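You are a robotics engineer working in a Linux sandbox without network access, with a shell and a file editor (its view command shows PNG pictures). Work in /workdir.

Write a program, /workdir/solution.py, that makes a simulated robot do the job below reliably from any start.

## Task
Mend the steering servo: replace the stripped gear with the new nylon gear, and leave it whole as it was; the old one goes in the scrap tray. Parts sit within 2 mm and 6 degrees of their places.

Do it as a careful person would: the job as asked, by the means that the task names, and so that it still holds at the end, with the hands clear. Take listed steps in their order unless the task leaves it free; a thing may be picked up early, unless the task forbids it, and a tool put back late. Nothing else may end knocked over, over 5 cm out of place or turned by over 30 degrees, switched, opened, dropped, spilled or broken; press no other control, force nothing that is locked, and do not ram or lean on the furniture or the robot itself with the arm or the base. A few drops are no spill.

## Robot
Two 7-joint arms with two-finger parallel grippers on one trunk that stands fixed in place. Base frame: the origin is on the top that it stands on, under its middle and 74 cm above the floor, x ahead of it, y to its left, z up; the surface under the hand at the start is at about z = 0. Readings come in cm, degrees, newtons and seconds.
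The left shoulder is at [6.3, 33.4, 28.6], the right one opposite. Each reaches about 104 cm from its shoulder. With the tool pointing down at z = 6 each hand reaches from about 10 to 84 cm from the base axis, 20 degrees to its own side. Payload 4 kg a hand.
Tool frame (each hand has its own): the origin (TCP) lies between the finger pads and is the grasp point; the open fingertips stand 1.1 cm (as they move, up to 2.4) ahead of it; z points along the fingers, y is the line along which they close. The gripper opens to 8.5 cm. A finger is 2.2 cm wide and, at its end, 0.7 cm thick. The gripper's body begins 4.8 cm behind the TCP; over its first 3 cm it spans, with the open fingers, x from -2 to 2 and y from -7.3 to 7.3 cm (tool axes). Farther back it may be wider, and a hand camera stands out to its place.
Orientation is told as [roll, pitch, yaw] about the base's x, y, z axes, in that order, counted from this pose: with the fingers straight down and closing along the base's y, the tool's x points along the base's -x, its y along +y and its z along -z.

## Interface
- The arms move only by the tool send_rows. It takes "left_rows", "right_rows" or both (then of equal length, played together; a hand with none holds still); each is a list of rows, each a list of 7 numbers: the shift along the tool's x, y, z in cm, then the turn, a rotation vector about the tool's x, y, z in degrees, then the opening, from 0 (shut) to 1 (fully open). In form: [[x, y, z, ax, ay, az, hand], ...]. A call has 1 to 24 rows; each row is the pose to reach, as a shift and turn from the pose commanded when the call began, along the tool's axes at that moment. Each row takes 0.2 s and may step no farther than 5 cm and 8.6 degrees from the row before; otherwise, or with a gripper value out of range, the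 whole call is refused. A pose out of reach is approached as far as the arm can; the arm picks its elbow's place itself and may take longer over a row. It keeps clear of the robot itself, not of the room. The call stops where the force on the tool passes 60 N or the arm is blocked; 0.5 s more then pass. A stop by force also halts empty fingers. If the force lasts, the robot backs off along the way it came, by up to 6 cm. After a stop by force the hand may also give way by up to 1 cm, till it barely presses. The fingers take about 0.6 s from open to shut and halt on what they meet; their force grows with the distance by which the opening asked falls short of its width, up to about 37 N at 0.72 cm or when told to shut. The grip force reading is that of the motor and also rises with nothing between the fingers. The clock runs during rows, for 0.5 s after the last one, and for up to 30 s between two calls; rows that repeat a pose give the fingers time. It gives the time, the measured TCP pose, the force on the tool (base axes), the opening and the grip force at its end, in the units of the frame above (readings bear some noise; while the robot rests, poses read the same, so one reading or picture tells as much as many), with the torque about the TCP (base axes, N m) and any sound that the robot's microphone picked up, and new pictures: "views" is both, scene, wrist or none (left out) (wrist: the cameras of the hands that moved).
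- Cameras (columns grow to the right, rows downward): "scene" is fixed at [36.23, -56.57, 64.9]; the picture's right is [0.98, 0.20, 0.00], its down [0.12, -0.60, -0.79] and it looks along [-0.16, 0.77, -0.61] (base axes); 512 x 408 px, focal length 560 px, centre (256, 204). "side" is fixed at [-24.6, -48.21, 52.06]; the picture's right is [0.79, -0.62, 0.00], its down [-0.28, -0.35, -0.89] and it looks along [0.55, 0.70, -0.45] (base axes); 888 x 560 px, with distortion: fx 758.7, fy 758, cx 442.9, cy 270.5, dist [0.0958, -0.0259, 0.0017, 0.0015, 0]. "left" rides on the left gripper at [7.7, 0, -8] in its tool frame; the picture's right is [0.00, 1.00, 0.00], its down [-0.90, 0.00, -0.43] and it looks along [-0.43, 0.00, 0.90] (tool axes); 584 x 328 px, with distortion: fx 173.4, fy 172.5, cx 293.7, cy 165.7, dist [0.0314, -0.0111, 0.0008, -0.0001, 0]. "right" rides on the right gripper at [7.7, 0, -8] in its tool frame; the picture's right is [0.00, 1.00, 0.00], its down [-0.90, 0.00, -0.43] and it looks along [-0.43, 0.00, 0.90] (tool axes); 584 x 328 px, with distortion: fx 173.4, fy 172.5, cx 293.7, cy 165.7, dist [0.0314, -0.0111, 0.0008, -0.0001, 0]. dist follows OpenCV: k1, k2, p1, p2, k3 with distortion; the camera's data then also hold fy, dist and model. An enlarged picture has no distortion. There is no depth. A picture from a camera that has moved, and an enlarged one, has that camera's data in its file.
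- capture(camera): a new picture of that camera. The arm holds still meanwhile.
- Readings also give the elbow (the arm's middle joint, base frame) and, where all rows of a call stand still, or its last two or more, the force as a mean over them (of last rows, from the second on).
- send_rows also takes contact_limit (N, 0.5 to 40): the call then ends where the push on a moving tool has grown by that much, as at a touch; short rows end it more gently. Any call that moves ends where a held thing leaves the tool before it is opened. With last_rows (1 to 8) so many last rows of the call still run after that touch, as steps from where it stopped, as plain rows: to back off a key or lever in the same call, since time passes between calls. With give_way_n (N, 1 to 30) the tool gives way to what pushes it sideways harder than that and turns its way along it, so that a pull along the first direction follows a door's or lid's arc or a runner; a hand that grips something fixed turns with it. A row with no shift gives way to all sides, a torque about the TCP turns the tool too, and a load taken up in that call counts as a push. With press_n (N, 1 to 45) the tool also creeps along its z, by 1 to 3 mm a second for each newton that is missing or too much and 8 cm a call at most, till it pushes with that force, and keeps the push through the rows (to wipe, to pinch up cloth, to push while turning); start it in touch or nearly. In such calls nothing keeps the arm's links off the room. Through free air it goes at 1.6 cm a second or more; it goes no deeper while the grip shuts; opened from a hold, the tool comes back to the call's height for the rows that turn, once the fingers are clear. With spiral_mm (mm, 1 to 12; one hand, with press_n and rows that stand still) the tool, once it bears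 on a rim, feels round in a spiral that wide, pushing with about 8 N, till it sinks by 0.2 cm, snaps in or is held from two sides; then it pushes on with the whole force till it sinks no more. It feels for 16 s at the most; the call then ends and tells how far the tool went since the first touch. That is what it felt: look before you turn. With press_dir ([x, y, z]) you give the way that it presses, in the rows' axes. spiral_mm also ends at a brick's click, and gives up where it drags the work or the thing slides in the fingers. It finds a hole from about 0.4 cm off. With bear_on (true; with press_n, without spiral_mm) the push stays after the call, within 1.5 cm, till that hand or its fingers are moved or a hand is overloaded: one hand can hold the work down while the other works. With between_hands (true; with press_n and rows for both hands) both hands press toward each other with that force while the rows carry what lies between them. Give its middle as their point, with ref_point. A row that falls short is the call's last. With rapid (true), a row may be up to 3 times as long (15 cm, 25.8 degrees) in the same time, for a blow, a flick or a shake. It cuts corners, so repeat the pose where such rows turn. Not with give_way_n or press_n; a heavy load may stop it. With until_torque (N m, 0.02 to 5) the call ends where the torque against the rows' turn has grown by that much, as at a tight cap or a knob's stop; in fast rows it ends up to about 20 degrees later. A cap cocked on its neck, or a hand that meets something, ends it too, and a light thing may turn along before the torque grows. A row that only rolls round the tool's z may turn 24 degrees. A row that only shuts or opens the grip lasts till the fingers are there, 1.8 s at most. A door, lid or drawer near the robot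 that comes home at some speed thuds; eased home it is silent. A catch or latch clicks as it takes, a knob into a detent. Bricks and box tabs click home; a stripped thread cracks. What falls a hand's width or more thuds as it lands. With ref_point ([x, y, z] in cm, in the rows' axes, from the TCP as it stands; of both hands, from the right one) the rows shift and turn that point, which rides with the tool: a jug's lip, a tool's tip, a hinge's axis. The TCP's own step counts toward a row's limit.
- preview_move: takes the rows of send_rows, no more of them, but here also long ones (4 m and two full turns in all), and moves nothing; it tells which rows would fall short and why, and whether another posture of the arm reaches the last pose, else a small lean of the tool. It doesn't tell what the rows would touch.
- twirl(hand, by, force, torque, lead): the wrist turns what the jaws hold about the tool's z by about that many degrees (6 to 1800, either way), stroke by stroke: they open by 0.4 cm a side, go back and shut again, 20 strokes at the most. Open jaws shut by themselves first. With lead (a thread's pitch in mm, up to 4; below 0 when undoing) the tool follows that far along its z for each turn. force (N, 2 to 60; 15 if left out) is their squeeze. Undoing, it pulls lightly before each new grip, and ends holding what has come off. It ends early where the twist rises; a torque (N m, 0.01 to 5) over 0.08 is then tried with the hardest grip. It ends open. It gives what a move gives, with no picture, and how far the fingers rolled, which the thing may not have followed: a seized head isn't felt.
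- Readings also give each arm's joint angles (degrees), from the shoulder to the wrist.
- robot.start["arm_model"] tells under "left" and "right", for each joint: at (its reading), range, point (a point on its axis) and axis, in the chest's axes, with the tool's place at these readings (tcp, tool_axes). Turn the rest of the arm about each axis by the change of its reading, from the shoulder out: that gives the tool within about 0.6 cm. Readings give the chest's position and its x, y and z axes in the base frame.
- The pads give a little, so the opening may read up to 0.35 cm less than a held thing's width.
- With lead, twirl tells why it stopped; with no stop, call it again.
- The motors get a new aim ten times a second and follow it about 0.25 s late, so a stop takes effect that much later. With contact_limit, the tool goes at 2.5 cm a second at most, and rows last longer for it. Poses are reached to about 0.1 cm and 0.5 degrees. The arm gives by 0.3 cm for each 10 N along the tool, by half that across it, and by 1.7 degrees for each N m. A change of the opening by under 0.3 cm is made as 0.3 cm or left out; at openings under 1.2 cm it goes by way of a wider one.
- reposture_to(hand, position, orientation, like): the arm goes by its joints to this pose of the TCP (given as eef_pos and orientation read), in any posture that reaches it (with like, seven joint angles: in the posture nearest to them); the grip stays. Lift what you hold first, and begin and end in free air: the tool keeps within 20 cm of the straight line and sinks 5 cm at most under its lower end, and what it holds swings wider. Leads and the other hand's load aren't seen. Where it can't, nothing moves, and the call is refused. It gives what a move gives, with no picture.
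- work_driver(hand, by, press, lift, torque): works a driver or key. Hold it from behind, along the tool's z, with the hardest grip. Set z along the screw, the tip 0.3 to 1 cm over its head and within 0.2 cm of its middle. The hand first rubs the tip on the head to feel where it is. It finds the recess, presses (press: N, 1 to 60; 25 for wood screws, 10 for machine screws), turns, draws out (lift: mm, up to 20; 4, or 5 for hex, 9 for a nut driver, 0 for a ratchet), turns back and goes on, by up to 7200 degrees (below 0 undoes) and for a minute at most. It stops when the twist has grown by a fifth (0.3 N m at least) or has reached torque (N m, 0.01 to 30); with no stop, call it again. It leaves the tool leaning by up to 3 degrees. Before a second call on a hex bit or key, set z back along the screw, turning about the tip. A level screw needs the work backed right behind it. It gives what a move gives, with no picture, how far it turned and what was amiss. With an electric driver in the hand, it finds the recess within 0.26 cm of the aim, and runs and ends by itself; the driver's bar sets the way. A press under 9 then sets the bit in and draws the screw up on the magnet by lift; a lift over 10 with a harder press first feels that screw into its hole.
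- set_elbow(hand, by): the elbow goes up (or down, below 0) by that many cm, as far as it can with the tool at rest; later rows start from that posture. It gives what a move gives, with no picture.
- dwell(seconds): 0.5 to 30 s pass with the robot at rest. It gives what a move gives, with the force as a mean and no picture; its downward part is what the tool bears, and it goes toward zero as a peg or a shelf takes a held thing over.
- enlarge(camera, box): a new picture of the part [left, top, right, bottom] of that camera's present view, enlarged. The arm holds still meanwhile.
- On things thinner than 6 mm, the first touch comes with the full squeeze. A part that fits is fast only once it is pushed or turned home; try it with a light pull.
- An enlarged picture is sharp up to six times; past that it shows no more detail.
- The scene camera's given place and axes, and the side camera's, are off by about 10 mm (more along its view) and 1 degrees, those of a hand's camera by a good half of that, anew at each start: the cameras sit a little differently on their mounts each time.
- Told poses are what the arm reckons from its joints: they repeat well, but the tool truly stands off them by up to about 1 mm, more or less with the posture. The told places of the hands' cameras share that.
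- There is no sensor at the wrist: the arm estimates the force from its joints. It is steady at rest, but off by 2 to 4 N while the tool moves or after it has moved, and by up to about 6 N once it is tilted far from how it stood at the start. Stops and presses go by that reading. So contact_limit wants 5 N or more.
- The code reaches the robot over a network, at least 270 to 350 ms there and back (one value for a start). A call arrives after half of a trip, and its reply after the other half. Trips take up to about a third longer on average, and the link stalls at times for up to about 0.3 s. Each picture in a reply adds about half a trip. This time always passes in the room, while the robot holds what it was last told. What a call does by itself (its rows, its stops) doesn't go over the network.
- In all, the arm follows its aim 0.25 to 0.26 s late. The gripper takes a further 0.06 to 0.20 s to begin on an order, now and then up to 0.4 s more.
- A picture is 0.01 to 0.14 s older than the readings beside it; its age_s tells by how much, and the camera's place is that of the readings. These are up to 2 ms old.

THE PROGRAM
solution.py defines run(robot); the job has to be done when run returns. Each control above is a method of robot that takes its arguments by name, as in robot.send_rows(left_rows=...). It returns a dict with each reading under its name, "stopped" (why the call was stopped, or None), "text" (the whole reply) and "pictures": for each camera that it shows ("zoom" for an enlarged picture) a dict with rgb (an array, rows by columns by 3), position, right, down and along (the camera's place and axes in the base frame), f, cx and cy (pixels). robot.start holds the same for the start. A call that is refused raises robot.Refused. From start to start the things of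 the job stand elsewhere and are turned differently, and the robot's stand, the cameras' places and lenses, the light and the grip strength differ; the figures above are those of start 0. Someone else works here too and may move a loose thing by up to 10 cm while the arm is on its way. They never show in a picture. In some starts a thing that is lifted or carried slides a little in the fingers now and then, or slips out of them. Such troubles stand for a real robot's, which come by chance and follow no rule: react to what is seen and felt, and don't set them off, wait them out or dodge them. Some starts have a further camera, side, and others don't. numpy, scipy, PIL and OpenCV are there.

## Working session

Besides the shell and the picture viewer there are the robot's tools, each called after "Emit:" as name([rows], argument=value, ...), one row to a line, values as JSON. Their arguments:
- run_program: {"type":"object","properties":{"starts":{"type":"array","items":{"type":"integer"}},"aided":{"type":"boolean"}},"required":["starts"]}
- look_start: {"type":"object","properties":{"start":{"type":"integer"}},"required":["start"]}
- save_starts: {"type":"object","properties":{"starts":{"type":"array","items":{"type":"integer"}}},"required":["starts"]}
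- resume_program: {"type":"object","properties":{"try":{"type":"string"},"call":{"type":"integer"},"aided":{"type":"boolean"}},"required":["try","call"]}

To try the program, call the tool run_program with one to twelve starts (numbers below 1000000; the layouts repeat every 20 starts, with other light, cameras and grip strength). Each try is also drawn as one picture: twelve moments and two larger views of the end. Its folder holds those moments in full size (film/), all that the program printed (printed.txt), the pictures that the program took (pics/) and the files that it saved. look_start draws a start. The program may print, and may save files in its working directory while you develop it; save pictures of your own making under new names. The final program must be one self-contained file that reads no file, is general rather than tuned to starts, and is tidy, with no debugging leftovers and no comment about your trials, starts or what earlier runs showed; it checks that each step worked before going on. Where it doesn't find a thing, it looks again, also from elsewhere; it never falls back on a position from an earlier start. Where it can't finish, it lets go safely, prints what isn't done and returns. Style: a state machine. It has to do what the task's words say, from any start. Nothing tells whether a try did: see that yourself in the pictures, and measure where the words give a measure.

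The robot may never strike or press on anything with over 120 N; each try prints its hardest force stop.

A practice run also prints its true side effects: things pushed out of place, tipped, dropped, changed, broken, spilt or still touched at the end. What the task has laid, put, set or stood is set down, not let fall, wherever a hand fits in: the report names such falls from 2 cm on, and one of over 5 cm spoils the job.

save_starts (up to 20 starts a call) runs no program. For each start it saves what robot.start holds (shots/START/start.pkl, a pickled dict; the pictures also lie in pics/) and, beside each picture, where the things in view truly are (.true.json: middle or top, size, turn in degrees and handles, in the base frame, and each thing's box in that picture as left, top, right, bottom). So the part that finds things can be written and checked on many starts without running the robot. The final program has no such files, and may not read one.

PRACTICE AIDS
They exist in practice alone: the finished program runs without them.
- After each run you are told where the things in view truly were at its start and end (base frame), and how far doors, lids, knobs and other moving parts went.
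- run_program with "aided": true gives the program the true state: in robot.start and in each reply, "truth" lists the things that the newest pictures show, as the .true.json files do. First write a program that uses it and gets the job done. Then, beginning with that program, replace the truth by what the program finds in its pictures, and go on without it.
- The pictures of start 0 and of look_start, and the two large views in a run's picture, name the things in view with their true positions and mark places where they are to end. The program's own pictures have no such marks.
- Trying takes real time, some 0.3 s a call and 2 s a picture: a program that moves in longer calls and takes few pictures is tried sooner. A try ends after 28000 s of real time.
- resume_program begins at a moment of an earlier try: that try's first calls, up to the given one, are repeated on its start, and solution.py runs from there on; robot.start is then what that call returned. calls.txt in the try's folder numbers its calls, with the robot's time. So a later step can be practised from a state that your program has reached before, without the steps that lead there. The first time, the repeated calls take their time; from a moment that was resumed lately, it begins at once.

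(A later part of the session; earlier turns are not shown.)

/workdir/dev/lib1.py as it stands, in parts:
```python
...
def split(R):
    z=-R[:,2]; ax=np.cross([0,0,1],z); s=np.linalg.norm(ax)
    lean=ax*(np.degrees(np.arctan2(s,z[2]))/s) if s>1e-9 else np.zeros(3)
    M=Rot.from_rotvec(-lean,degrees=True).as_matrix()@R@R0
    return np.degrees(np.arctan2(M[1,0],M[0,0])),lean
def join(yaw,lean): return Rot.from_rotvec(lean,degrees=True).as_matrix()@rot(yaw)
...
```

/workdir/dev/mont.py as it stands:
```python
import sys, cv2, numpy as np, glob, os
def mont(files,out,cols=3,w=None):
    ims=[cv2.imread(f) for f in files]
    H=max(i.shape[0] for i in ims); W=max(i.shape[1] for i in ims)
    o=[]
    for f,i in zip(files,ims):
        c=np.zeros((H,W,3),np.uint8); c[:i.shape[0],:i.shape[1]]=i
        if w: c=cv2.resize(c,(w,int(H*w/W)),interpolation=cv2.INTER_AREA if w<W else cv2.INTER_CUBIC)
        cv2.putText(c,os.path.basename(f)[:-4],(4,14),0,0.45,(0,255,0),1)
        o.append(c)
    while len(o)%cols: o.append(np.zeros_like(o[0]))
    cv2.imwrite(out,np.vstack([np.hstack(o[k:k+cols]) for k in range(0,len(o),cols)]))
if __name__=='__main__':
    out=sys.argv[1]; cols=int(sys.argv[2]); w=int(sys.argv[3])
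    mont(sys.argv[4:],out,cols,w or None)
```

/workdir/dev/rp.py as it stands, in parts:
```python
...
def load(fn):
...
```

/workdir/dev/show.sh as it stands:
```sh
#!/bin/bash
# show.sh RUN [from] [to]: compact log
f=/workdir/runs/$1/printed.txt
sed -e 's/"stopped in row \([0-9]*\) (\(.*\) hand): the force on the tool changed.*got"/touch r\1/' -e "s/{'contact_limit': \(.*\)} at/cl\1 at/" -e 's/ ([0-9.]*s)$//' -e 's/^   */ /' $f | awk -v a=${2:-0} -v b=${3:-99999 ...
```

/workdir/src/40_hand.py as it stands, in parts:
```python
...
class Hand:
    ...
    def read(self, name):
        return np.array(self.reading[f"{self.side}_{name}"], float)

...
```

```bash
cd /workdir && dev/show.sh 021_start118 218 310 | grep -v TRUE; echo ======; dev/show.sh 017_start100 200 260; echo =====; dev/show.sh 021_start113 355 416 | grep -v TRUE;  echo =====; dev/show.sh 021_start109 353 421 | grep -v TRUE
```

```text
 219.1 CARRY right stripped gear -> scrap tray
 L030 n=1 share 0.36 [ 12.1  -11.74   0.57] yaw 9.7 tilt 9.6
 L031 n=60 share 0.50 [ 12.71 -10.87  -0.44] yaw 5.8 tilt 9.5
 L032 n=1 share 0.61 [ 13.05 -12.7   11.18] yaw -67.7 tilt 0.4
 stripped gear in hand: [-0.57  0.07 -2.75] yaw 13.9 tilt 12.2 [ 0.22 12.18 -0.  ]
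 223.4 PLAN right stripped gear -> scrap tray
 grasp [ 12.98 -12.7   13.99] yaw -81.6 tilt 11.9 berth [ 12.6  -10.94   0.35] yaw -87.7 tilt 0.0 goal [ 12.55 -10.91   3.16] yaw -101.6 tilt 12.2
 223.4 CARRY right stripped gear -> scrap tray
 L033 n=1 share 0.53 [ 12.66 -11.02  -0.97] yaw 5.1 tilt 8.0
 L034 n=1 share 0.67 [ 12.63 -10.86  11.2 ] yaw -87.9 tilt 0.3
 stripped gear in hand: [-0.59  0.08 -2.74] yaw 13.8 tilt 12.2 [ 0.4  12.16 -0.  ]
 227.7 ALIGN right stripped gear -> scrap tray
 L035 n=1 share 0.68 [ 12.53 -11.08   2.83] yaw -88.4 tilt 0.5
 stripped gear in hand: [-0.6   0.08 -2.72] yaw 13.8 tilt 11.7 [ 0.32 11.73 -0.  ]
 233.4 LAY right stripped gear -> scrap tray
 send cl6.0 at [ 12.49 -11.     3.84] err [0.   0.09 0.47] F [ 2.4 -1.4 -1.1] w 2.29 [touch r8]
LAY: the stripped gear did not come to rest in its place
 236.5 RECOVER right stripped gear -> scrap tray
 243.1 PLAN right stripped gear -> scrap tray
 grasp [ 12.49 -11.05  13.96] yaw -102.1 tilt 11.7 berth [ 12.57 -11.08  -0.18] yaw -48.3 tilt 0.0 goal [ 12.53 -11.14   2.6 ] yaw -62.1 tilt 11.7
 243.1 CARRY right stripped gear -> scrap tray
 L036 n=1 share 0.60 [ 12.67 -10.88  -0.89] yaw 2.6 tilt 8.0
 L037 n=1 share 0.69 [ 12.54 -11.09  11.24] yaw -48.5 tilt 2.7
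 stripped gear in hand: [-0.53  0.07 -2.67] yaw 13.5 tilt 13.5 [ 2.61 13.26 -0.  ]
 246.1 ALIGN right stripped gear -> scrap tray
 L038 n=1 share 0.71 [ 12.56 -10.97   2.92] yaw -51.0 tilt 0.4
 stripped gear in hand: [-0.56  0.05 -2.6 ] yaw 13.5 tilt 13.3 [ 2.62 13.06 -0.  ]
 252.0 LAY right stripped gear -> scrap tray
 send cl6.0 at [ 12.59 -10.98   3.62] err [-0.02 -0.13  0.28] F [ 1.2  0.  -1.5] w 2.29 [touch r8]
LAY: the stripped gear did not come to rest in its place
 255.1 RECOVER right stripped gear -> scrap tray
 261.6 PLAN right stripped gear -> scrap tray
 grasp [ 12.64 -10.86  13.97] yaw -64.5 tilt 13.4 berth [ 12.57 -10.92  -0.1 ] yaw -31.0 tilt 0.0 goal [ 12.59 -10.83   2.56] yaw -44.5 tilt 13.3
 261.6 CARRY right stripped gear -> scrap tray
 L039 n=1 share 0.60 [ 11.94 -11.35  -1.24] yaw -0.5 tilt 6.8
 L040 n=1 share 0.64 [ 12.52 -10.89  11.28] yaw -31.0 tilt 0.4
 stripped gear in hand: [-0.58  0.01 -2.63] yaw 13.6 tilt 13.5 [ 2.68 13.21 -0.  ]
 264.2 ALIGN right stripped gear -> scrap tray
 L041 n=1 share 0.69 [ 11.91 -11.36   2.52] yaw -34.1 tilt 0.2
 stripped gear in hand: [-0.53 -0.   -2.66] yaw 13.6 tilt 13.6 [ 2.62 13.3  -0.  ]
 269.9 LAY right stripped gear -> scrap tray
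 send cl6.0 at [ 11.9  -11.13   3.72] err [0.02 0.05 0.63] F [ 0.2 -0.4 -0.1] w 2.29 [touch r7]
LAY: the stripped gear did not come to rest in its place
 272.7 RECOVER right stripped gear -> scrap tray
 279.2 PLAN right stripped gear -> scrap tray
 grasp [ 11.89 -11.16  14.02] yaw -47.7 tilt 13.4 berth [ 11.85 -11.34  -0.44] yaw -94.1 tilt 0.0 goal [ 11.99 -11.29   2.27] yaw -107.7 tilt 13.6
 279.2 CARRY right stripped gear -> scrap tray
 L042 n=1 share 0.56 [ 12.34 -10.89  -1.45] yaw -2.3 tilt 7.4
 L043 n=1 share 0.65 [ 11.97 -11.2   11.48] yaw -101.2 tilt 1.4
 stripped gear in hand: [-0.64  0.1  -2.42] yaw 6.5 tilt 14.8 [ 2.48 14.64 -0.  ]
 284.2 PLAN right stripped gear -> scrap tray
 unreachable [ 12.23 -10.87   1.86] yaw 112.3 tilt 14.8
PLAN: there is no way to move the stripped gear
 284.2 ABANDON right stripped gear -> None
 284.2 WITHDRAW right stripped gear -> None
 send cl6.0 at [ 11.96 -11.28   3.79] err [-0.03 -0.03  3.79] F [1.7 0.1 1.6] w 2.29 ['stopped in row 17 (right hand): the force on the tool passed its limit at 60 N (the readings are from after the stop); the commanded 
 300.6 REPORT right stripped gear -> None
Not done: the stripped gear is not in the scrap tray; the nylon gear is not in the servo; the output gear is not in the servo; the gear cover is not in the servo; the servo horn is not in the servo
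======
 206.0 CARRY right stripped gear -> scrap tray
 L030 n=1 share 0.32 [13.53 -3.71  0.25] yaw 169.4 tilt 3.9
 L031 n=60 share 0.70 [13.56 -3.44  0.88] yaw 175.6 tilt 4.1
 L032 n=1 share 0.70 [14.28 -2.74 11.48] yaw -85.7 tilt 0.9
 stripped gear in hand: [-0.47  0.07 -2.49] yaw 13.8 tilt 1.0 [ 0.94  0.2  -0.  ]
 209.6 PLAN right stripped gear -> scrap tray
 grasp [14.14 -3.19 13.97] yaw -99.5 tilt 0.1 berth [13.5  -3.43  1.68] yaw -85.7 tilt 0.0 goal [13.4  -3.88  4.17] yaw -99.5 tilt 1.0
 209.6 CARRY right stripped gear -> scrap tray
 L033 n=1 share 0.81 [13.65 -3.43  1.04] yaw 175.8 tilt 7.9
 L034 n=1 share 0.72 [13.48 -3.39 11.53] yaw -85.8 tilt 0.3
 stripped gear in hand: [-0.46  0.09 -2.54] yaw 13.7 tilt 0.9 [ 0.92  0.11 -0.  ]
 212.8 ALIGN right stripped gear -> scrap tray
 L035 n=1 share 0.69 [13.55 -3.51  4.89] yaw -85.7 tilt 0.1
 stripped gear in hand: [-0.47  0.08 -2.5 ] yaw 13.8 tilt 1.0 [ 0.96  0.24 -0.  ]
 218.0 LAY right stripped gear -> scrap tray
 send cl6.0 at [13.41 -3.92  5.07] err [-0.03 -0.02 -0.04] F [-0.6 -2.2 -0.3] w 2.27 
 send cl6.0 at [13.42 -3.88  3.48] err [-0.02  0.02  1.17] F [-1.4 -3.7 -0.8] w 2.27 ['stops so far: 1, the hardest at 60 N', 'stopped in row 17 (right hand): the force on the tool passed its limit at 60 N (the readings 
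 224.7 RELEASE right stripped gear -> scrap tray
 send  at [13.42 -3.86  3.5 ] err [-0.02  0.04  0.02] F [-1.7 -2.9 -1.2] w 3.44 ['stops so far: 1, the hardest at 60 N']
 send  at [13.47 -3.86  5.93] err [ 0.03  0.04 -0.05] F [-1.3 -1.7 -3.7] w 3.44 ['stops so far: 1, the hardest at 60 N']
 send  at [13.39 -3.87 14.03] err [-0.06  0.02  0.03] F [-1.4 -1.  -2.5] w 3.44 ['stops so far: 1, the hardest at 60 N']
 L036 n=1 share 0.84 [13.36 -3.72  1.02] yaw 177.9 tilt 7.6
 L037 n=1 share 0.74 [13.   -3.57  0.98] yaw -84.3 tilt 7.5
 stripped gear in scrap tray: [ 0.37 -0.13  0.01] yaw 97.9 tilt 1.2 
 230.0 PLAN right nylon gear -> servo
 grasp [ 23.5  -11.96   3.71] yaw -124.4 tilt 0.0 berth [27.37  9.69  5.5 ] yaw 34.3 tilt 0.0 goal [27.3   9.29  8.11] yaw -99.5 tilt 0.0
 230.0 APPROACH right nylon gear -> servo
 send  at [ 23.52 -11.92  13.96] err [ 0.02  0.04 -0.05] F [-4.  -1.2 -2.1] w 3.44 ['stops so far: 1, the hardest at 60 N']
 send  at [ 23.5  -11.89  13.94] err [ 0.    0.07 -0.06] F [-3.9 -1.3 -2. ] w 3.44 ['stops so far: 1, the hardest at 60 N']
 L038 n=1 share 0.87 [ 23.73 -11.57   1.15] yaw 9.4 tilt 0.1
 send  at [ 23.46 -12.01   7.71] err [-0.03 -0.1  -0.  ] F [-1.  -0.6 -2.5] w 3.44 ['stops so far: 1, the hardest at 60 N']
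 L039 n=1 share 0.92 [ 23.73 -11.55   1.11] yaw 9.4 tilt 0.1
 238.7 GRASP right nylon gear -> servo
 send  at [ 23.47 -11.9    6.23] err [-0.03 -0.01  0.02] F [-0.9 -0.3 -1.4] w 3.44 ['stops so far: 1, the hardest at 60 N']
 send cl6.0 at [ 23.46 -11.91   3.75] err [-0.03 -0.02  0.03] F [-0.5 -0.7 -0.9] w 3.44 ['stops so far: 1, the hardest at 60 N']
 send  at [ 23.49 -11.9    3.74] err [ 0.   -0.01  0.02] F [-0.9 -0.6 -1.6] w 2.27 ['stops so far: 1, the hardest at 60 N']
 send  at [ 23.5  -11.88   5.82] err [0.01 0.01 0.01] F [-0.3 -1.2 -2.3] w 2.27 ['stops so far: 1, the hardest at 60 N']
 send  at [ 23.48 -11.91  14.02] err [-0.01 -0.02  0.02] F [-0.9 -0.3 -2.6] w 2.27 ['stops so far: 1, the hardest at 60 N']
 250.0 CARRY right nylon gear -> servo
 send  at [27.26  9.36 14.01] err [-0.05  0.02  0.  ] F [-2.2 -0.4 -1.4] w 2.27 ['stops so far: 1, the hardest at 60 N']
 send  at [27.28  9.34 14.03] err [-0.03 -0.    0.03] F [-2.4 -0.4 -1.3] w 2.27 ['stops so far: 1, the hardest at 60 N']
 L040 n=1 share 0.69 [27.38  9.67  1.1 ] yaw -99.3 tilt 0.0
 L041 n=1 share 0.77 [27.4   9.72 11.42] yaw 34.3 tilt 0.3
 nylon gear in hand: [-0.4   0.04 -2.61] yaw 134.1 tilt 0.7 [-0.51  0.46  0.  ]
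 253.9 ALIGN right nylon gear -> servo
 send  at [27.2   9.3  10.43] err [-0.05 -0.    0.01] F [-0.6  0.6 -1. ] w 2.27 ['stops so far: 1, the hardest at 60 N']
 L042 n=1 share 0.81 [27.35  9.63  7.79] yaw 34.3 tilt 0.3
 nylon gear in hand: [-0.37  0.06 -2.64] yaw 134.1 tilt 0.4 [-0.32  0.28  0.  ]
 send  at [27.25  9.29 10.46] err [ 0.   -0.04  0.02] F [ 0.3  1.  -1.3] w 2.27 ['stops so far: 1, the hardest at 60 N']
 258.6 INSERT right nylon gear -> servo
 send cl6.0 at [27.27  9.39  8.15] err [0.02 0.07 0.62] F [-0.3 -0.6  0.3] w 2.27 ['stops so far: 1, the hardest at 60 N', touch r4]
=====
 357.9 ALIGN right gear cover -> servo
 L056 n=1 share 0.80 [26.69  8.69  9.33] yaw -85.6 tilt 0.1
 gear cover in hand: [ 0.05  0.03 -2.7 ] yaw -0.3 tilt 0.8 [-0.27 -0.72  0.  ]
 363.2 INSERT right gear cover -> servo
 send cl6.0 at [26.66  8.77  8.42] err [0.   0.04 1.14] F [-1.2  0.  -0.1] w 3.48 [touch r15]
 send {'press_n': 8} at [26.67  8.79  8.4 ] err [ 0.01  0.06 -0.02] F [-1.9 -1.3  7.3] w 3.48 
 send {'press_n': 10, 'spiral_mm': 4} at [26.71  8.4   8.4 ] err [ 0.05 -0.33 -0.02] F [-2.3  1.9  1. ] w 3.48 ['the right tool went since the first touch: [0.03, -0.39, 0.0]', 'stopped in row 8 (right hand): it sank and
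 send {'press_n': 2} at [26.71  8.41  8.43] err [0.   0.01 0.03] F [-2.4  1.7  2.3] w 3.48 
INSERT: the gear cover stopped 0.5 cm short of its seat
 385.3 RECOVER right gear cover -> servo
 389.4 PLAN right gear cover -> servo
 grasp [26.73  8.39 13.92] yaw -84.9 tilt 2.0 berth [26.7   8.73  5.18] yaw -85.6 tilt 0.0 goal [26.65  8.74  7.88] yaw -85.3 tilt 0.8
 389.4 CARRY right gear cover -> servo
 L057 n=1 share 0.64 [26.95  8.33  1.1 ] yaw -88.1 tilt 0.0
 L058 n=1 share 0.78 [26.96  5.68 11.26] yaw -85.6 tilt 0.2
 gear cover in hand: [-0.01  0.06 -2.76] yaw -0.2 tilt 0.8 [-0.22 -0.74  0.  ]
 391.5 ALIGN right gear cover -> servo
 L059 n=1 share 0.78 [26.95  8.51  9.39] yaw -88.1 tilt 0.5
 gear cover in hand: [ 0.01  0.03 -2.69] yaw -0.3 tilt 0.8 [-0.02 -0.85  0.  ]
 397.0 INSERT right gear cover -> servo
 send cl6.0 at [26.84  8.48  8.07] err [-0.07 -0.01  0.79] F [-1.8 -1.   0.3] w 3.48 [touch r17]
 send {'press_n': 8} at [26.88  8.54  7.95] err [-0.03  0.05 -0.12] F [-5.  -1.9  8.4] w 3.48 
 send {'press_n': 2} at [26.86  8.54  8.03] err [-0.05  0.05 -0.04] F [-4.2 -0.3  2.2] w 3.48 
 410.9 SNAP right gear cover -> servo
 send {'press_n': 26} at [26.85  8.54  7.95] err [-0.01  0.   -0.08] F [-7.5 -6.6 26.4] w 3.48 ['heard: snap']
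 send {'press_n': 2} at [26.85  8.55  7.95] err [-0.01  0.01 -0.08] F [-5.1  1.3  1.7] w 3.48 
 415.7 RELEASE right gear cover -> servo
 L060 n=1 share 0.73 [26.9   8.31  1.1 ] yaw -88.3 tilt 0.0
 L061 n=1 share 0.86 [26.88  8.56  5.27] yaw -88.1 tilt 0.4
 gear cover in servo: [-0.23  0.    4.08] yaw 0.3 tilt 0.0 
=====
 353.1 CARRY right gear cover -> servo
 L054 n=1 share 0.70 [30.52 13.3   1.1 ] yaw -126.4 tilt 0.0
 L055 n=1 share 0.84 [28.67 11.01 11.17] yaw -127.0 tilt 0.8
 gear cover in hand: [ 0.05  0.   -2.79] yaw 0.0 tilt 0.8 [ 0.49 -0.57  0.  ]
 355.5 ALIGN right gear cover -> servo
 L056 n=1 share 0.82 [30.63 13.44  9.36] yaw -126.4 tilt 0.4
 gear cover in hand: [ 0.03 -0.02 -2.82] yaw -0.0 tilt 1.0 [ 0.38 -0.89  0.  ]
 360.9 INSERT right gear cover -> servo
 send cl6.0 at [30.65 13.45  8.49] err [-0.01  0.03  1.11] F [-0.8  0.7  2.5] w 3.53 [touch r16]
 send {'press_n': 8} at [30.68 13.49  8.48] err [ 0.02  0.07 -0.01] F [-1.6  0.7  7.3] w 3.53 
 send {'press_n': 10, 'spiral_mm': 4} at [30.64 13.65  8.2 ] err [-0.02  0.23 -0.29] F [-8.4 -7.7 12.8] w 3.5 ['the right tool went since the first touch: [-0.07, 0.15, -0.28]']
 send {'press_n': 2} at [30.69 13.67  8.34] err [ 0.03  0.25 -0.15] F [-7.1 -4.4  2.3] w 3.5 
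INSERT: the gear cover stopped 0.3 cm short of its seat
 391.9 RECOVER right gear cover -> servo
 397.2 PLAN right gear cover -> servo
 grasp [30.71 13.69 13.99] yaw -123.6 tilt 0.1 berth [30.64 13.46  5.18] yaw -126.4 tilt 0.0 goal [30.66 13.43  8.  ] yaw -126.4 tilt 1.0
 397.2 CARRY right gear cover -> servo
 L057 n=1 share 0.66 [30.58 13.33  1.1 ] yaw -126.2 tilt 0.0
 L058 n=1 share 0.85 [28.86 11.   11.17] yaw -126.3 tilt 0.4
 gear cover in hand: [ 0.05  0.01 -2.84] yaw -0.3 tilt 1.2 [ 0.6  -1.05  0.  ]
 399.7 ALIGN right gear cover -> servo
 L059 n=1 share 0.85 [30.71 13.49  9.34] yaw -126.2 tilt 0.2
 gear cover in hand: [ 0.08  0.05 -2.83] yaw -0.1 tilt 1.4 [ 0.59 -1.31  0.  ]
 405.2 INSERT right gear cover -> servo
 send cl6.0 at [30.69 13.53  8.08] err [-0.    0.02  0.63] F [-1.7  0.9  2.8] w 3.5 [touch r19]
 415.2 SNAP right gear cover -> servo
 send {'press_n': 26} at [30.63 13.57  7.99] err [-0.06  0.06 -0.09] F [-7.2 -6.9 26.6] w 3.5 ['heard: snap']
 send {'press_n': 2} at [30.63 13.56  7.99] err [-0.06  0.05 -0.09] F [-2.9  3.1  1.5] w 3.5 
 420.5 RELEASE right gear cover -> servo
 L060 n=1 share 0.75 [30.52 13.39  1.1 ] yaw -126.5 tilt 0.0
 L061 n=1 share 0.89 [30.64 13.53  5.2 ] yaw -126.3 tilt 1.6
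 gear cover in servo: [-0.2  -0.01  4.08] yaw 0.1 tilt 0.0 
```

```bash
cd /workdir && grep -h "60 N (" runs/*/printed.txt | cut -c1-700; grep -n "" runs/017_start100/calls.txt | sed -n 135,150p; ls runs/017_start100 runs/017_start100/film; cat shots/0/pics/*scene.true.json | head -80
```

```text
      send {'contact_limit': 6.0} at [13.42 -3.88  3.48] err [-0.02  0.02  1.17] F [-1.4 -3.7 -0.8] w 2.27 ['stops so far: 1, the hardest at 60 N', 'stopped in row 17 (right hand): the force on the tool passed its limit at 60 N (the readings are from after the stop); the commanded pose is now the measured one']
      send {'contact_limit': 6.0} at [ 11.96 -11.28   3.79] err [-0.03 -0.03  3.79] F [1.7 0.1 1.6] w 2.29 ['stopped in row 17 (right hand): the force on the tool passed its limit at 60 N (the readings are from after the stop); the commanded pose is now the measured one']
135:135 188.9 s send_rows
136:136 189.2 s enlarge
137:137 189.8 s enlarge
138:138 191.5 s preview_move
139:139 191.8 s preview_move
140:140 193.1 s send_rows
141:141 194.3 s send_rows
142:142 194.6 s enlarge
143:143 195.2 s enlarge
144:144 197.4 s send_rows
145:145 200.1 s send_rows
146:146 201.5 s send_rows
147:147 204.3 s send_rows
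148:148 206.0 s send_rows
149:149 208.4 s send_rows
150:150 209.6 s send_rows
runs/017_start100:
L001.jpg
L001.pkl
L002.jpg
L002.pkl
L003.jpg
L003.pkl
L004.jpg
L004.pkl
L005.jpg
L005.pkl
L006.jpg
L006.pkl
L007.jpg
L007.pkl
L008.jpg
L008.pkl
L009.jpg
L009.pkl
L010.jpg
L010.pkl
L011.jpg
L011.pkl
L012.jpg
L012.pkl
L013.jpg
L013.pkl
L014.jpg
L014.pkl
L015.jpg
L015.pkl
L016.jpg
L016.pkl
L017.jpg
L017.pkl
L018.jpg
L018.pkl
L019.jpg
L019.pkl
L020.jpg
L020.pkl
L021.jpg
L021.pkl
L022.jpg
L022.pkl
L023.jpg
L023.pkl
L024.jpg
L024.pkl
L025.jpg
L025.pkl
L026.jpg
L026.pkl
L027.jpg
L027.pkl
L028.jpg
L028.pkl
L029.jpg
L029.pkl
L030.jpg
L030.pkl
L031.jpg
L031.pkl
L032.jpg
L032.pkl
L033.jpg
L033.pkl
L034.jpg
L034.pkl
L035.jpg
L035.pkl
L036.jpg
L036.pkl
L037.jpg
L037.pkl
L038.jpg
L038.pkl
L039.jpg
L039.pkl
L040.jpg
L040.pkl
L041.jpg
L041.pkl
L042.jpg
L042.pkl
L043.jpg
L043.pkl
L044.jpg
L044.pkl
L045.jpg
L045.pkl
L046.jpg
L046.pkl
L047.jpg
L047.pkl
L048.jpg
L048.pkl
L049.jpg
L049.pkl
L050.jpg
L050.pkl
L051.jpg
L051.pkl
L052.jpg
L052.pkl
L053.jpg
L053.pkl
L054.jpg
L054.pkl
L055.jpg
L055.pkl
L056.jpg
L056.pkl
L057.jpg
L057.pkl
L058.jpg
L058.pkl
L059.jpg
L059.pkl
L060.jpg
L060.pkl
L061.jpg
L061.pkl
L062.jpg
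L062.pkl
L063.jpg
L063.pkl
L064.jpg
L064.pkl
L065.jpg
L065.pkl
L066.jpg
L066.pkl
L067.jpg
L067.pkl
L068.jpg
L068.pkl
L069.jpg
L069.pkl
L070.jpg
L070.pkl
L071.jpg
L071.pkl
L072.jpg
L072.pkl
L073.jpg
L073.pkl
calls.txt
film
film.png
pics
printed.txt
solution.py

runs/017_start100/film:
00_0s.png
01_25s.png
02_48s.png
03_71s.png
04_94s.png
05_121s.png
06_152s.png
07_188s.png
08_237s.png
09_295s.png
10_378s.png
11_476s.png
{"time_s": 0.0, "things": [{"name": "steering servo", "centre": [27.2, 9.8, 4.2], "size": [11.6, 7.2, 6.2], "yaw": -100.0, "tilt": 0, "foot_top_z": [1.1, 7.3], "box": [250, 228, 315, 288]}, {"name": "nylon gear", "centre": [23.6, -11.6, 1.9], "size": [2.3, 2.3, 1.6], "yaw": -4.0, "tilt": 0, "foot_top_z": [1.1, 2.7], "box": [221, 351, 240, 369]}, {"name": "gear cover", "centre": [27.3, 10.0, 6.5], "size": [8.0, 3.5, 2.5], "yaw": -100.0, "tilt": 0, "foot_top_z": [5.2, 7.7], "box": [266, 211, 303, 258]}, {"name": "blue servo horn", "centre": [26.9, 8.1, 8.5], "size": [2.6, 2.6, 1.3], "yaw": -100.0, "tilt": 0, "foot_top_z": [7.9, 9.2], "box": [273, 222, 290, 237]}, {"name": "scrap tray", "top": [14.4, -2.9, 1.1], "size": [7.6, 6.0], "yaw": -15.0}, {"name": "leaflet", "centre": [50.9, 12.0, 13.3], "size": [42.0, 19.3, 26.5], "yaw": -94.0, "tilt": 0, "foot_top_z": [0.0, 26.5], "box": [354, 82, 512, 403]}, {"name": "teal club t-shirt", "centre": [28.2, 60.2, 4.3], "corners": [[23.3, 47.7, 0.5], [34.9, 51.4, 5.4], [35.1, 71.5, 0.4], [15.9, 67.9, 0.2]], "top_z": 12.9, "own_corners": [[27.5, 72.7, 0.9], [29.8, 58.2, 0.2], [17.6, 69.9, 0.3], [34.4, 68.4, 0.1]], "lies_open": 0.13, "neck": [25.3, 47.2, 1.1], "box": [272, 63, 367, 145]}, {"name": "repair board", "centre": [25.9, 6.4, 1.4], "size": [44.0, 19.0, 2.7], "yaw": -86.0, "tilt": 0, "foot_top_z": [0.0, 2.7], "box":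 [180, 188, 334, 407]}]}
```

```bash
cd /workdir && python dev/mont.py /tmp/m.png 3 584 runs/021_start118/L030.jpg runs/021_start118/L031.jpg runs/021_start118/L036.jpg runs/017_start100/L030.jpg runs/017_start100/L033.jpg runs/017_start100/L036.jpg && cat dev/rp.py && python - <<'E'
import json,glob
for s in range(20):
    d=json.load(open(glob.glob(f'/workdir/shots/{s}/pics/*scene.true.json')[0]))
    for f in glob.glob(f'/workdir/shots/{s}/pics/*.true.json'):
        t=[x for x in json.load(open(f))['things'] if 'tray' in x['name']]
        if t: print(s,[{k:v for k,v in x.items() if k not in('box','name')} for x in t]); break
E
```

```text
import glob,pickle,json,sys,time
exec(''.join(open(f).read() for f in sorted(glob.glob('/workdir/src/*.py'))))
np.set_printoptions(precision=2,suppress=True,linewidth=200)
def P(t): return Pose(*t) if t is not None else None
def _p(pose): return 'None' if pose is None else '%s yaw %.1f tilt %.1f' % (pose.pos, pose.yaw, pose.tilt)
def BL(c):
    out=[]
    for f,bs in c:
        L=[]
        for r,h,ce in bs:
            b=Block(1.0,0,1); b.round,b.half,b.centre=r,h,ce; L.append(b)
        out.append((P(f),L))
    return out
B=Bench()
def load(fn):
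    d=pickle.load(open(fn,'rb'))
    told=P(d['told'])
    v=View(dict(rgb=cv2.imdecode(d['rgb'],1),position=told.pos,right=told.rot[:,0],down=told.rot[:,1],along=told.rot[:,2],f=d['f'],cx=d['centre'][0]+.5,cy=d['centre'][1]+.5),cover=BL(d['vcover']))
    v.pose=P(d['pose'])
    for p in B.parts:
        p.host,p.place=(B.servo,p.home) if p.name in d['seated'] else (None,None)
    th=next(t for t in B.things if t.name==d['name'])
    d.update(view=v,thing=th,model=B.appearance(th),guesses=[P(g) for g in d['guesses']],cover=BL(d['cover']),result=P(d['result']))
    return d
def draw(model, pose, view, cover, text, k=1):
    im = cv2.resize(view.rgb,None,fx=k,fy=k,interpolation=cv2.INTER_CUBIC)
    if pose is not None:
        p, d, idx = model.detail.seen(pose, view, cover); m = Match(model.detail, pose, view, 0.04, 0.015, cover)
        ok = set(m.index[np.abs(m.errors(pose)) < 1.2]) if len(m.index) else set()
        if len(p):
            px, n = view.normals(pose.out(p), d @ pose.rot.T); px=(px+.5)*k-.5
            for q, nn, i in zip(px, n, idx):
                t = vec(nn[1], -nn[0]) * 1.2*k
                cv2.line(im, tuple(((q - t) * 16).astype(int)), tuple(((q + t) * 16).astype(int)), (0, 255, 0) if i in ok else (255, 0, 255), 1, cv2.LINE_AA, 4)
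    cv2.putText(im, text, (4, im.shape[0]-7), 0, 0.5, (255, 255, 0), 1)
    return im
if __name__=='__main__':
    for fn in sys.argv[1:]:
        d=load(fn); t=time.time(); f=locate(d['model'],d['view'],d['guesses'],d['radius'],d['slack'],d['cover'])
        dd = 9 if f.pose is None or d['result'] is None else norm(f.pose.pos-d['result'].pos)
        if len(sys.argv)<12 or dd>0.05 or abs(f.share-d['share'])>0.06: print(fn[-22:],d['name'],'n',len(d['guesses']),'was %.2f'%d['share'],_p(d['result']),'| now %.2f'%f.share,_p(f.pose),'%.1fs'%(time.time()-t))
0 [{'top': [14.4, -2.9, 1.1], 'size': [7.6, 6.0], 'yaw': -15.0}]
1 [{'top': [7.1, 8.2, 1.5], 'size': [7.6, 6.0], 'yaw': -55.0}, {'centre': [7.1, 8.2, 2.4], 'size': [8.5, 7.0, 2.6], 'yaw': -55.0, 'tilt': 0, 'foot_top_z': [1.1, 3.7]}]
2 [{'top': [23.0, -3.4, 1.5], 'size': [7.6, 6.0], 'yaw': -162.0}, {'centre': [23.0, -3.4, 2.4], 'size': [8.5, 7.0, 2.6], 'yaw': -162.0, 'tilt': 0, 'foot_top_z': [1.1, 3.7]}]
3 [{'top': [35.3, 6.8, 1.5], 'size': [7.6, 6.0], 'yaw': -150.0}, {'centre': [35.3, 6.8, 2.4], 'size': [8.5, 7.0, 2.6], 'yaw': -150.0, 'tilt': 0, 'foot_top_z': [1.1, 3.7]}]
4 [{'top': [24.1, -15.0, 1.5], 'size': [7.6, 6.0], 'yaw': -92.0}, {'centre': [24.1, -15.0, 2.4], 'size': [8.5, 7.0, 2.6], 'yaw': -92.0, 'tilt': 0, 'foot_top_z': [1.1, 3.7]}]
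5 [{'top': [22.9, -4.1, 1.5], 'size': [7.6, 6.0], 'yaw': -66.0}, {'centre': [22.9, -4.1, 2.4], 'size': [8.5, 7.0, 2.6], 'yaw': -66.0, 'tilt': 0, 'foot_top_z': [1.1, 3.7]}]
6 [{'top': [14.4, -2.4, 1.5], 'size': [7.6, 6.0], 'yaw': 70.0}, {'centre': [14.4, -2.4, 2.4], 'size': [8.5, 7.0, 2.6], 'yaw': 70.0, 'tilt': 0, 'foot_top_z': [1.1, 3.7]}]
7 [{'top': [22.3, 4.3, 1.5], 'size': [7.6, 6.0], 'yaw': 66.0}, {'centre': [22.3, 4.3, 2.4], 'size': [8.5, 7.0, 2.6], 'yaw': 66.0, 'tilt': 0, 'foot_top_z': [1.1, 3.7]}]
8 [{'top': [33.0, 6.5, 1.5], 'size': [7.6, 6.0], 'yaw': -172.0}, {'centre': [33.0, 6.5, 2.4], 'size': [8.5, 7.0, 2.6], 'yaw': -172.0, 'tilt': 0, 'foot_top_z': [1.1, 3.7]}]
9 [{'top': [13.6, 1.6, 1.1], 'size': [7.6, 6.0], 'yaw': 114.0}, {'centre': [13.5, 1.6, 2.0], 'size': [8.5, 7.0, 2.6], 'yaw': 114.0, 'tilt': 7, 'foot_top_z': [0.0, 3.9]}]
10 [{'top': [35.8, -0.1, 1.5], 'size': [7.6, 6.0], 'yaw': -34.0}, {'centre': [35.8, -0.1, 2.4], 'size': [8.5, 7.0, 2.6], 'yaw': -34.0, 'tilt': 0, 'foot_top_z': [1.1, 3.7]}]
11 [{'top': [27.2, -5.1, 1.5], 'size': [7.6, 6.0], 'yaw': 39.0}, {'centre': [27.2, -5.1, 2.4], 'size': [8.5, 7.0, 2.6], 'yaw': 39.0, 'tilt': 0, 'foot_top_z': [1.1, 3.7]}]
12 [{'top': [28.0, -3.4, 1.5], 'size': [7.6, 6.0], 'yaw': 89.0}, {'centre': [28.0, -3.4, 2.4], 'size': [8.5, 7.0, 2.6], 'yaw': 89.0, 'tilt': 0, 'foot_top_z': [1.1, 3.7]}]
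13 [{'top': [17.1, -15.9, 1.2], 'size': [7.6, 6.0], 'yaw': -116.0}, {'centre': [17.0, -15.9, 2.1], 'size': [8.5, 7.0, 2.6], 'yaw': -116.0, 'tilt': 9, 'foot_top_z': [0.0, 4.3]}]
14 [{'top': [24.4, -11.9, 1.5], 'size': [7.6, 6.0], 'yaw': -52.0}, {'centre': [24.4, -11.9, 2.4], 'size': [8.5, 7.0, 2.6], 'yaw': -52.0, 'tilt': 0, 'foot_top_z': [1.1, 3.7]}]
15 [{'top': [29.8, -5.9, 1.5], 'size': [7.6, 6.0], 'yaw': -153.0}, {'centre': [29.8, -5.9, 2.4], 'size': [8.5, 7.0, 2.6], 'yaw': -153.0, 'tilt': 0, 'foot_top_z': [1.1, 3.7]}]
16 [{'top': [32.5, 3.1, 1.5], 'size': [7.6, 6.0], 'yaw': -80.0}, {'centre': [32.5, 3.1, 2.4], 'size': [8.5, 7.0, 2.6], 'yaw': -80.0, 'tilt': 0, 'foot_top_z': [1.1, 3.7]}]
17 [{'top': [17.6, -9.4, 1.3], 'size': [7.6, 6.0], 'yaw': 178.0}]
18 [{'top': [13.1, -12.7, 1.2], 'size': [7.6, 6.0], 'yaw': -160.0}, {'centre': [12.9, -12.7, 2.0], 'size': [8.5, 7.0, 2.6], 'yaw': -160.0, 'tilt': 8, 'foot_top_z': [0.0, 4.1]}]
19 [{'top': [27.7, -2.6, 1.5], 'size': [7.6, 6.0], 'yaw': -96.0}, {'centre': [27.7, -2.6, 2.4], 'size': [8.5, 7.0, 2.6], 'yaw': -96.0, 'tilt': 0, 'foot_top_z': [1.1, 3.7]}]
```

View /tmp/m.png

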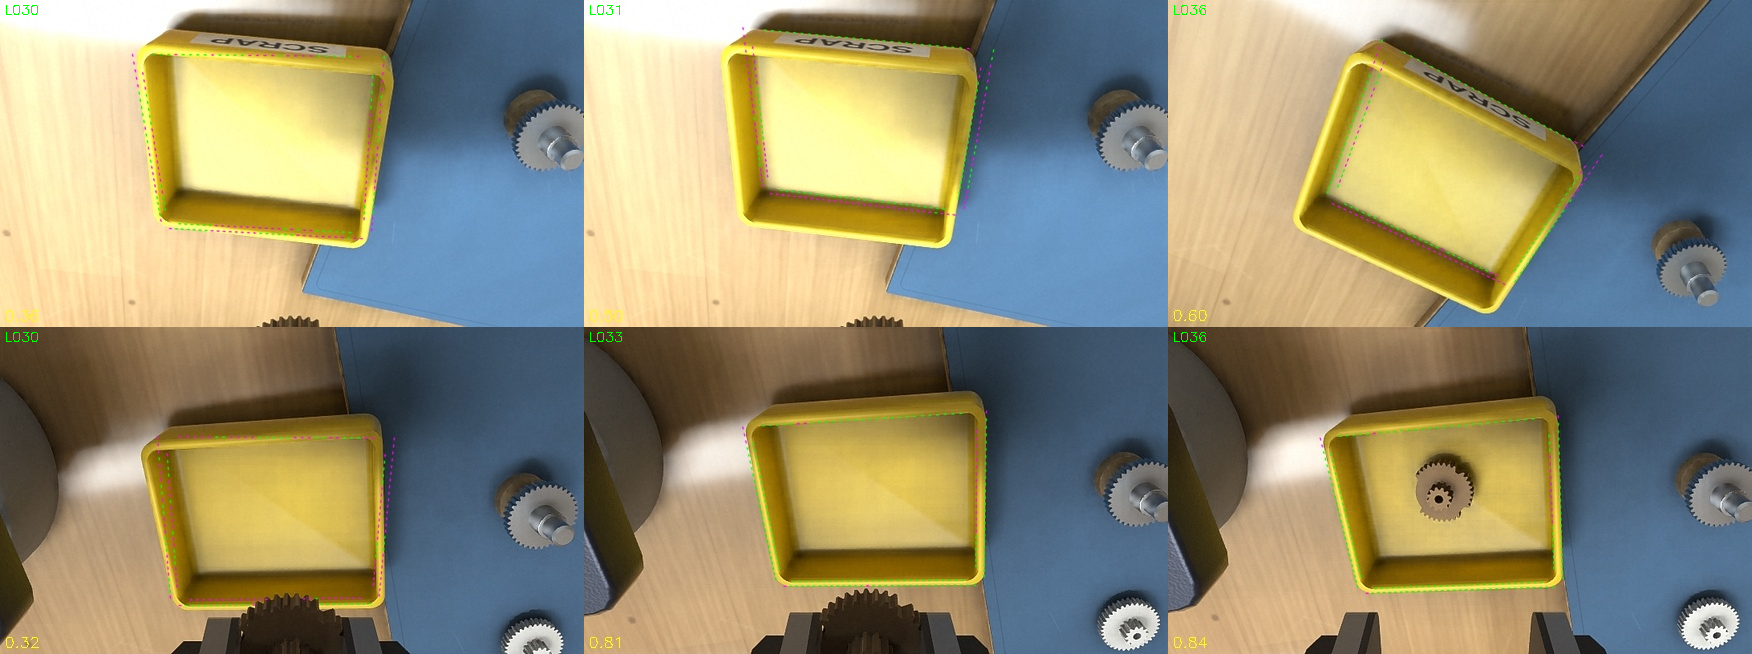

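```bash
cd /workdir && cat > dev/trayfit.py <<'E'
import sys; sys.argv=sys.argv[:1]
exec(open('/workdir/dev/rp.py').read().split("if __name__")[0])
import re
files=[]
for fn in sorted(glob.glob('/workdir/runs/01[0-9]_*/L*.pkl')+glob.glob('/workdir/runs/02[0-9]_*/L*.pkl')):
    try: d=pickle.load(open(fn,'rb'))
    except Exception as e: continue
    if d.get('name')=='scrap tray': files.append(fn)
print(len(files)); open('/tmp/trayfiles.txt','w').write('\n'.join(files))
E
python dev/trayfit.py; sed 's/.*runs.//' /tmp/trayfiles.txt | tr '\n' ' '; python - <<'E'
import pickle,cv2,numpy as np
ims=[]
for fn in ['runs/017_start101','runs/017_start103','runs/017_start104','runs/017_start106']:
    import glob
    fs=[f for f in open('/tmp/trayfiles.txt').read().split() if fn in f]
    d=pickle.load(open(fs[1],'rb')); im=cv2.imdecode(d['rgb'],1)[...,::-1]
    ims.append(cv2.resize(im,None,fx=1.6,fy=1.6,interpolation=cv2.INTER_CUBIC))
cv2.imwrite('/tmp/m.png',np.vstack([np.hstack(ims[:2]),np.hstack(ims[2:])]))
E
```

```text
125
010_start2/L007.pkl 011_start2/L007.pkl 012_start2/L007.pkl 012_start2/L033.pkl 012_start2/L035.pkl 012_start2/L038.pkl 012_start2/L081.pkl 013_start0/L007.pkl 013_start0/L030.pkl 013_start0/L031.pkl 013_start0/L033.pkl 013_start1/L007.pkl 013_start1/L030.pkl 013_start1/L032.pkl 013_start1/L035.pkl 013_start1/L065.pkl 013_start13/L007.pkl 013_start13/L030.pkl 013_start13/L031.pkl 013_start13/L034.pkl 013_start13/L037.pkl 013_start13/L040.pkl 013_start13/L043.pkl 013_start13/L046.pkl 013_start13/L049.pkl 013_start13/L052.pkl 013_start13/L055.pkl 013_start13/L058.pkl 013_start13/L061.pkl 013_start13/L064.pkl 013_start13/L067.pkl 013_start13/L070.pkl 013_start13/L073.pkl 013_start13/L076.pkl 013_start13/L079.pkl 013_start13/L082.pkl 013_start13/L085.pkl 013_start13/L088.pkl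 013_start13/L091.pkl 013_start13/L094.pkl 013_start13/L097.pkl 013_start13/L100.pkl 013_start13/L103.pkl 013_start13/L106.pkl 013_start17/L007.pkl 013_start17/L030.pkl 013_start17/L032.pkl 013_start17/L035.pkl 013_start4/L007.pkl 013_start8/L007.pkl 013_start8/L030.pkl 013_start8/L033.pkl 013_start8/L063.pkl 017_start100/L007.pkl 017_start100/L030.pkl 017_start100/L031.pkl 017_start100/L033.pkl 017_start100/L036.pkl 017_start100/L069.pkl 017_start101/L007.pkl 017_start101/L030.pkl 017_start101/L033.pkl 017_start103/L007.pkl 017_start103/L030.pkl 017_start103/L033.pkl 017_start103/L063.pkl 017_start104/L007.pkl 017_start104/L032.pkl 017_start104/L035.pkl 017_start104/L066.pkl 017_start105/L007.pkl 017_start105/L030.pkl 017_start105/L033.pkl 017_start106/L007.pkl 017_start106/L030.pkl 017_start106/L033.pkl 017_start106/L061.pkl 017_start107/L007.pkl 017_start107/L030.pkl 017_start107/L033.pkl 017_start107/L061.pkl 017_start109/L007.pkl 017_start109/L030.pkl 017_start109/L031.pkl 017_start109/L033.pkl 017_start109/L036.pkl 017_start109/L067.pkl 017_start110/L007.pkl 017_start110/L030.pkl 017_start110/L033.pkl 017_start110/L063.pkl 017_start111/L007.pkl 017_start111/L030.pkl 017_start111/L033.pkl 017_start111/L065.pkl 017_start113/L007.pkl 017_start113/L030.pkl 017_start113/L031.pkl 017_start113/L033.pkl 017_start113/L036.pkl 017_start113/L071.pkl 017_start117/L007.pkl 017_start117/L030.pkl 017_start117/L033.pkl 017_start117/L066.pkl 021_start109/L007.pkl 021_start109/L030.pkl 021_start109/L031.pkl 021_start109/L033.pkl 021_start109/L036.pkl 021_start109/L069.pkl 021_start113/L007.pkl 021_start113/L030.pkl 021_start113/L031.pkl 021_start113/L033.pkl 021_start113/L036.pkl 021_start113/L069.pkl 021_start113/L070.pkl 021_start118/L007.pkl 021_start118/L030.pkl 021_start118/L031.pkl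 021_start118/L033.pkl 021_start118/L036.pkl 021_start118/L039.pkl 021_start118/L042.pkl
```

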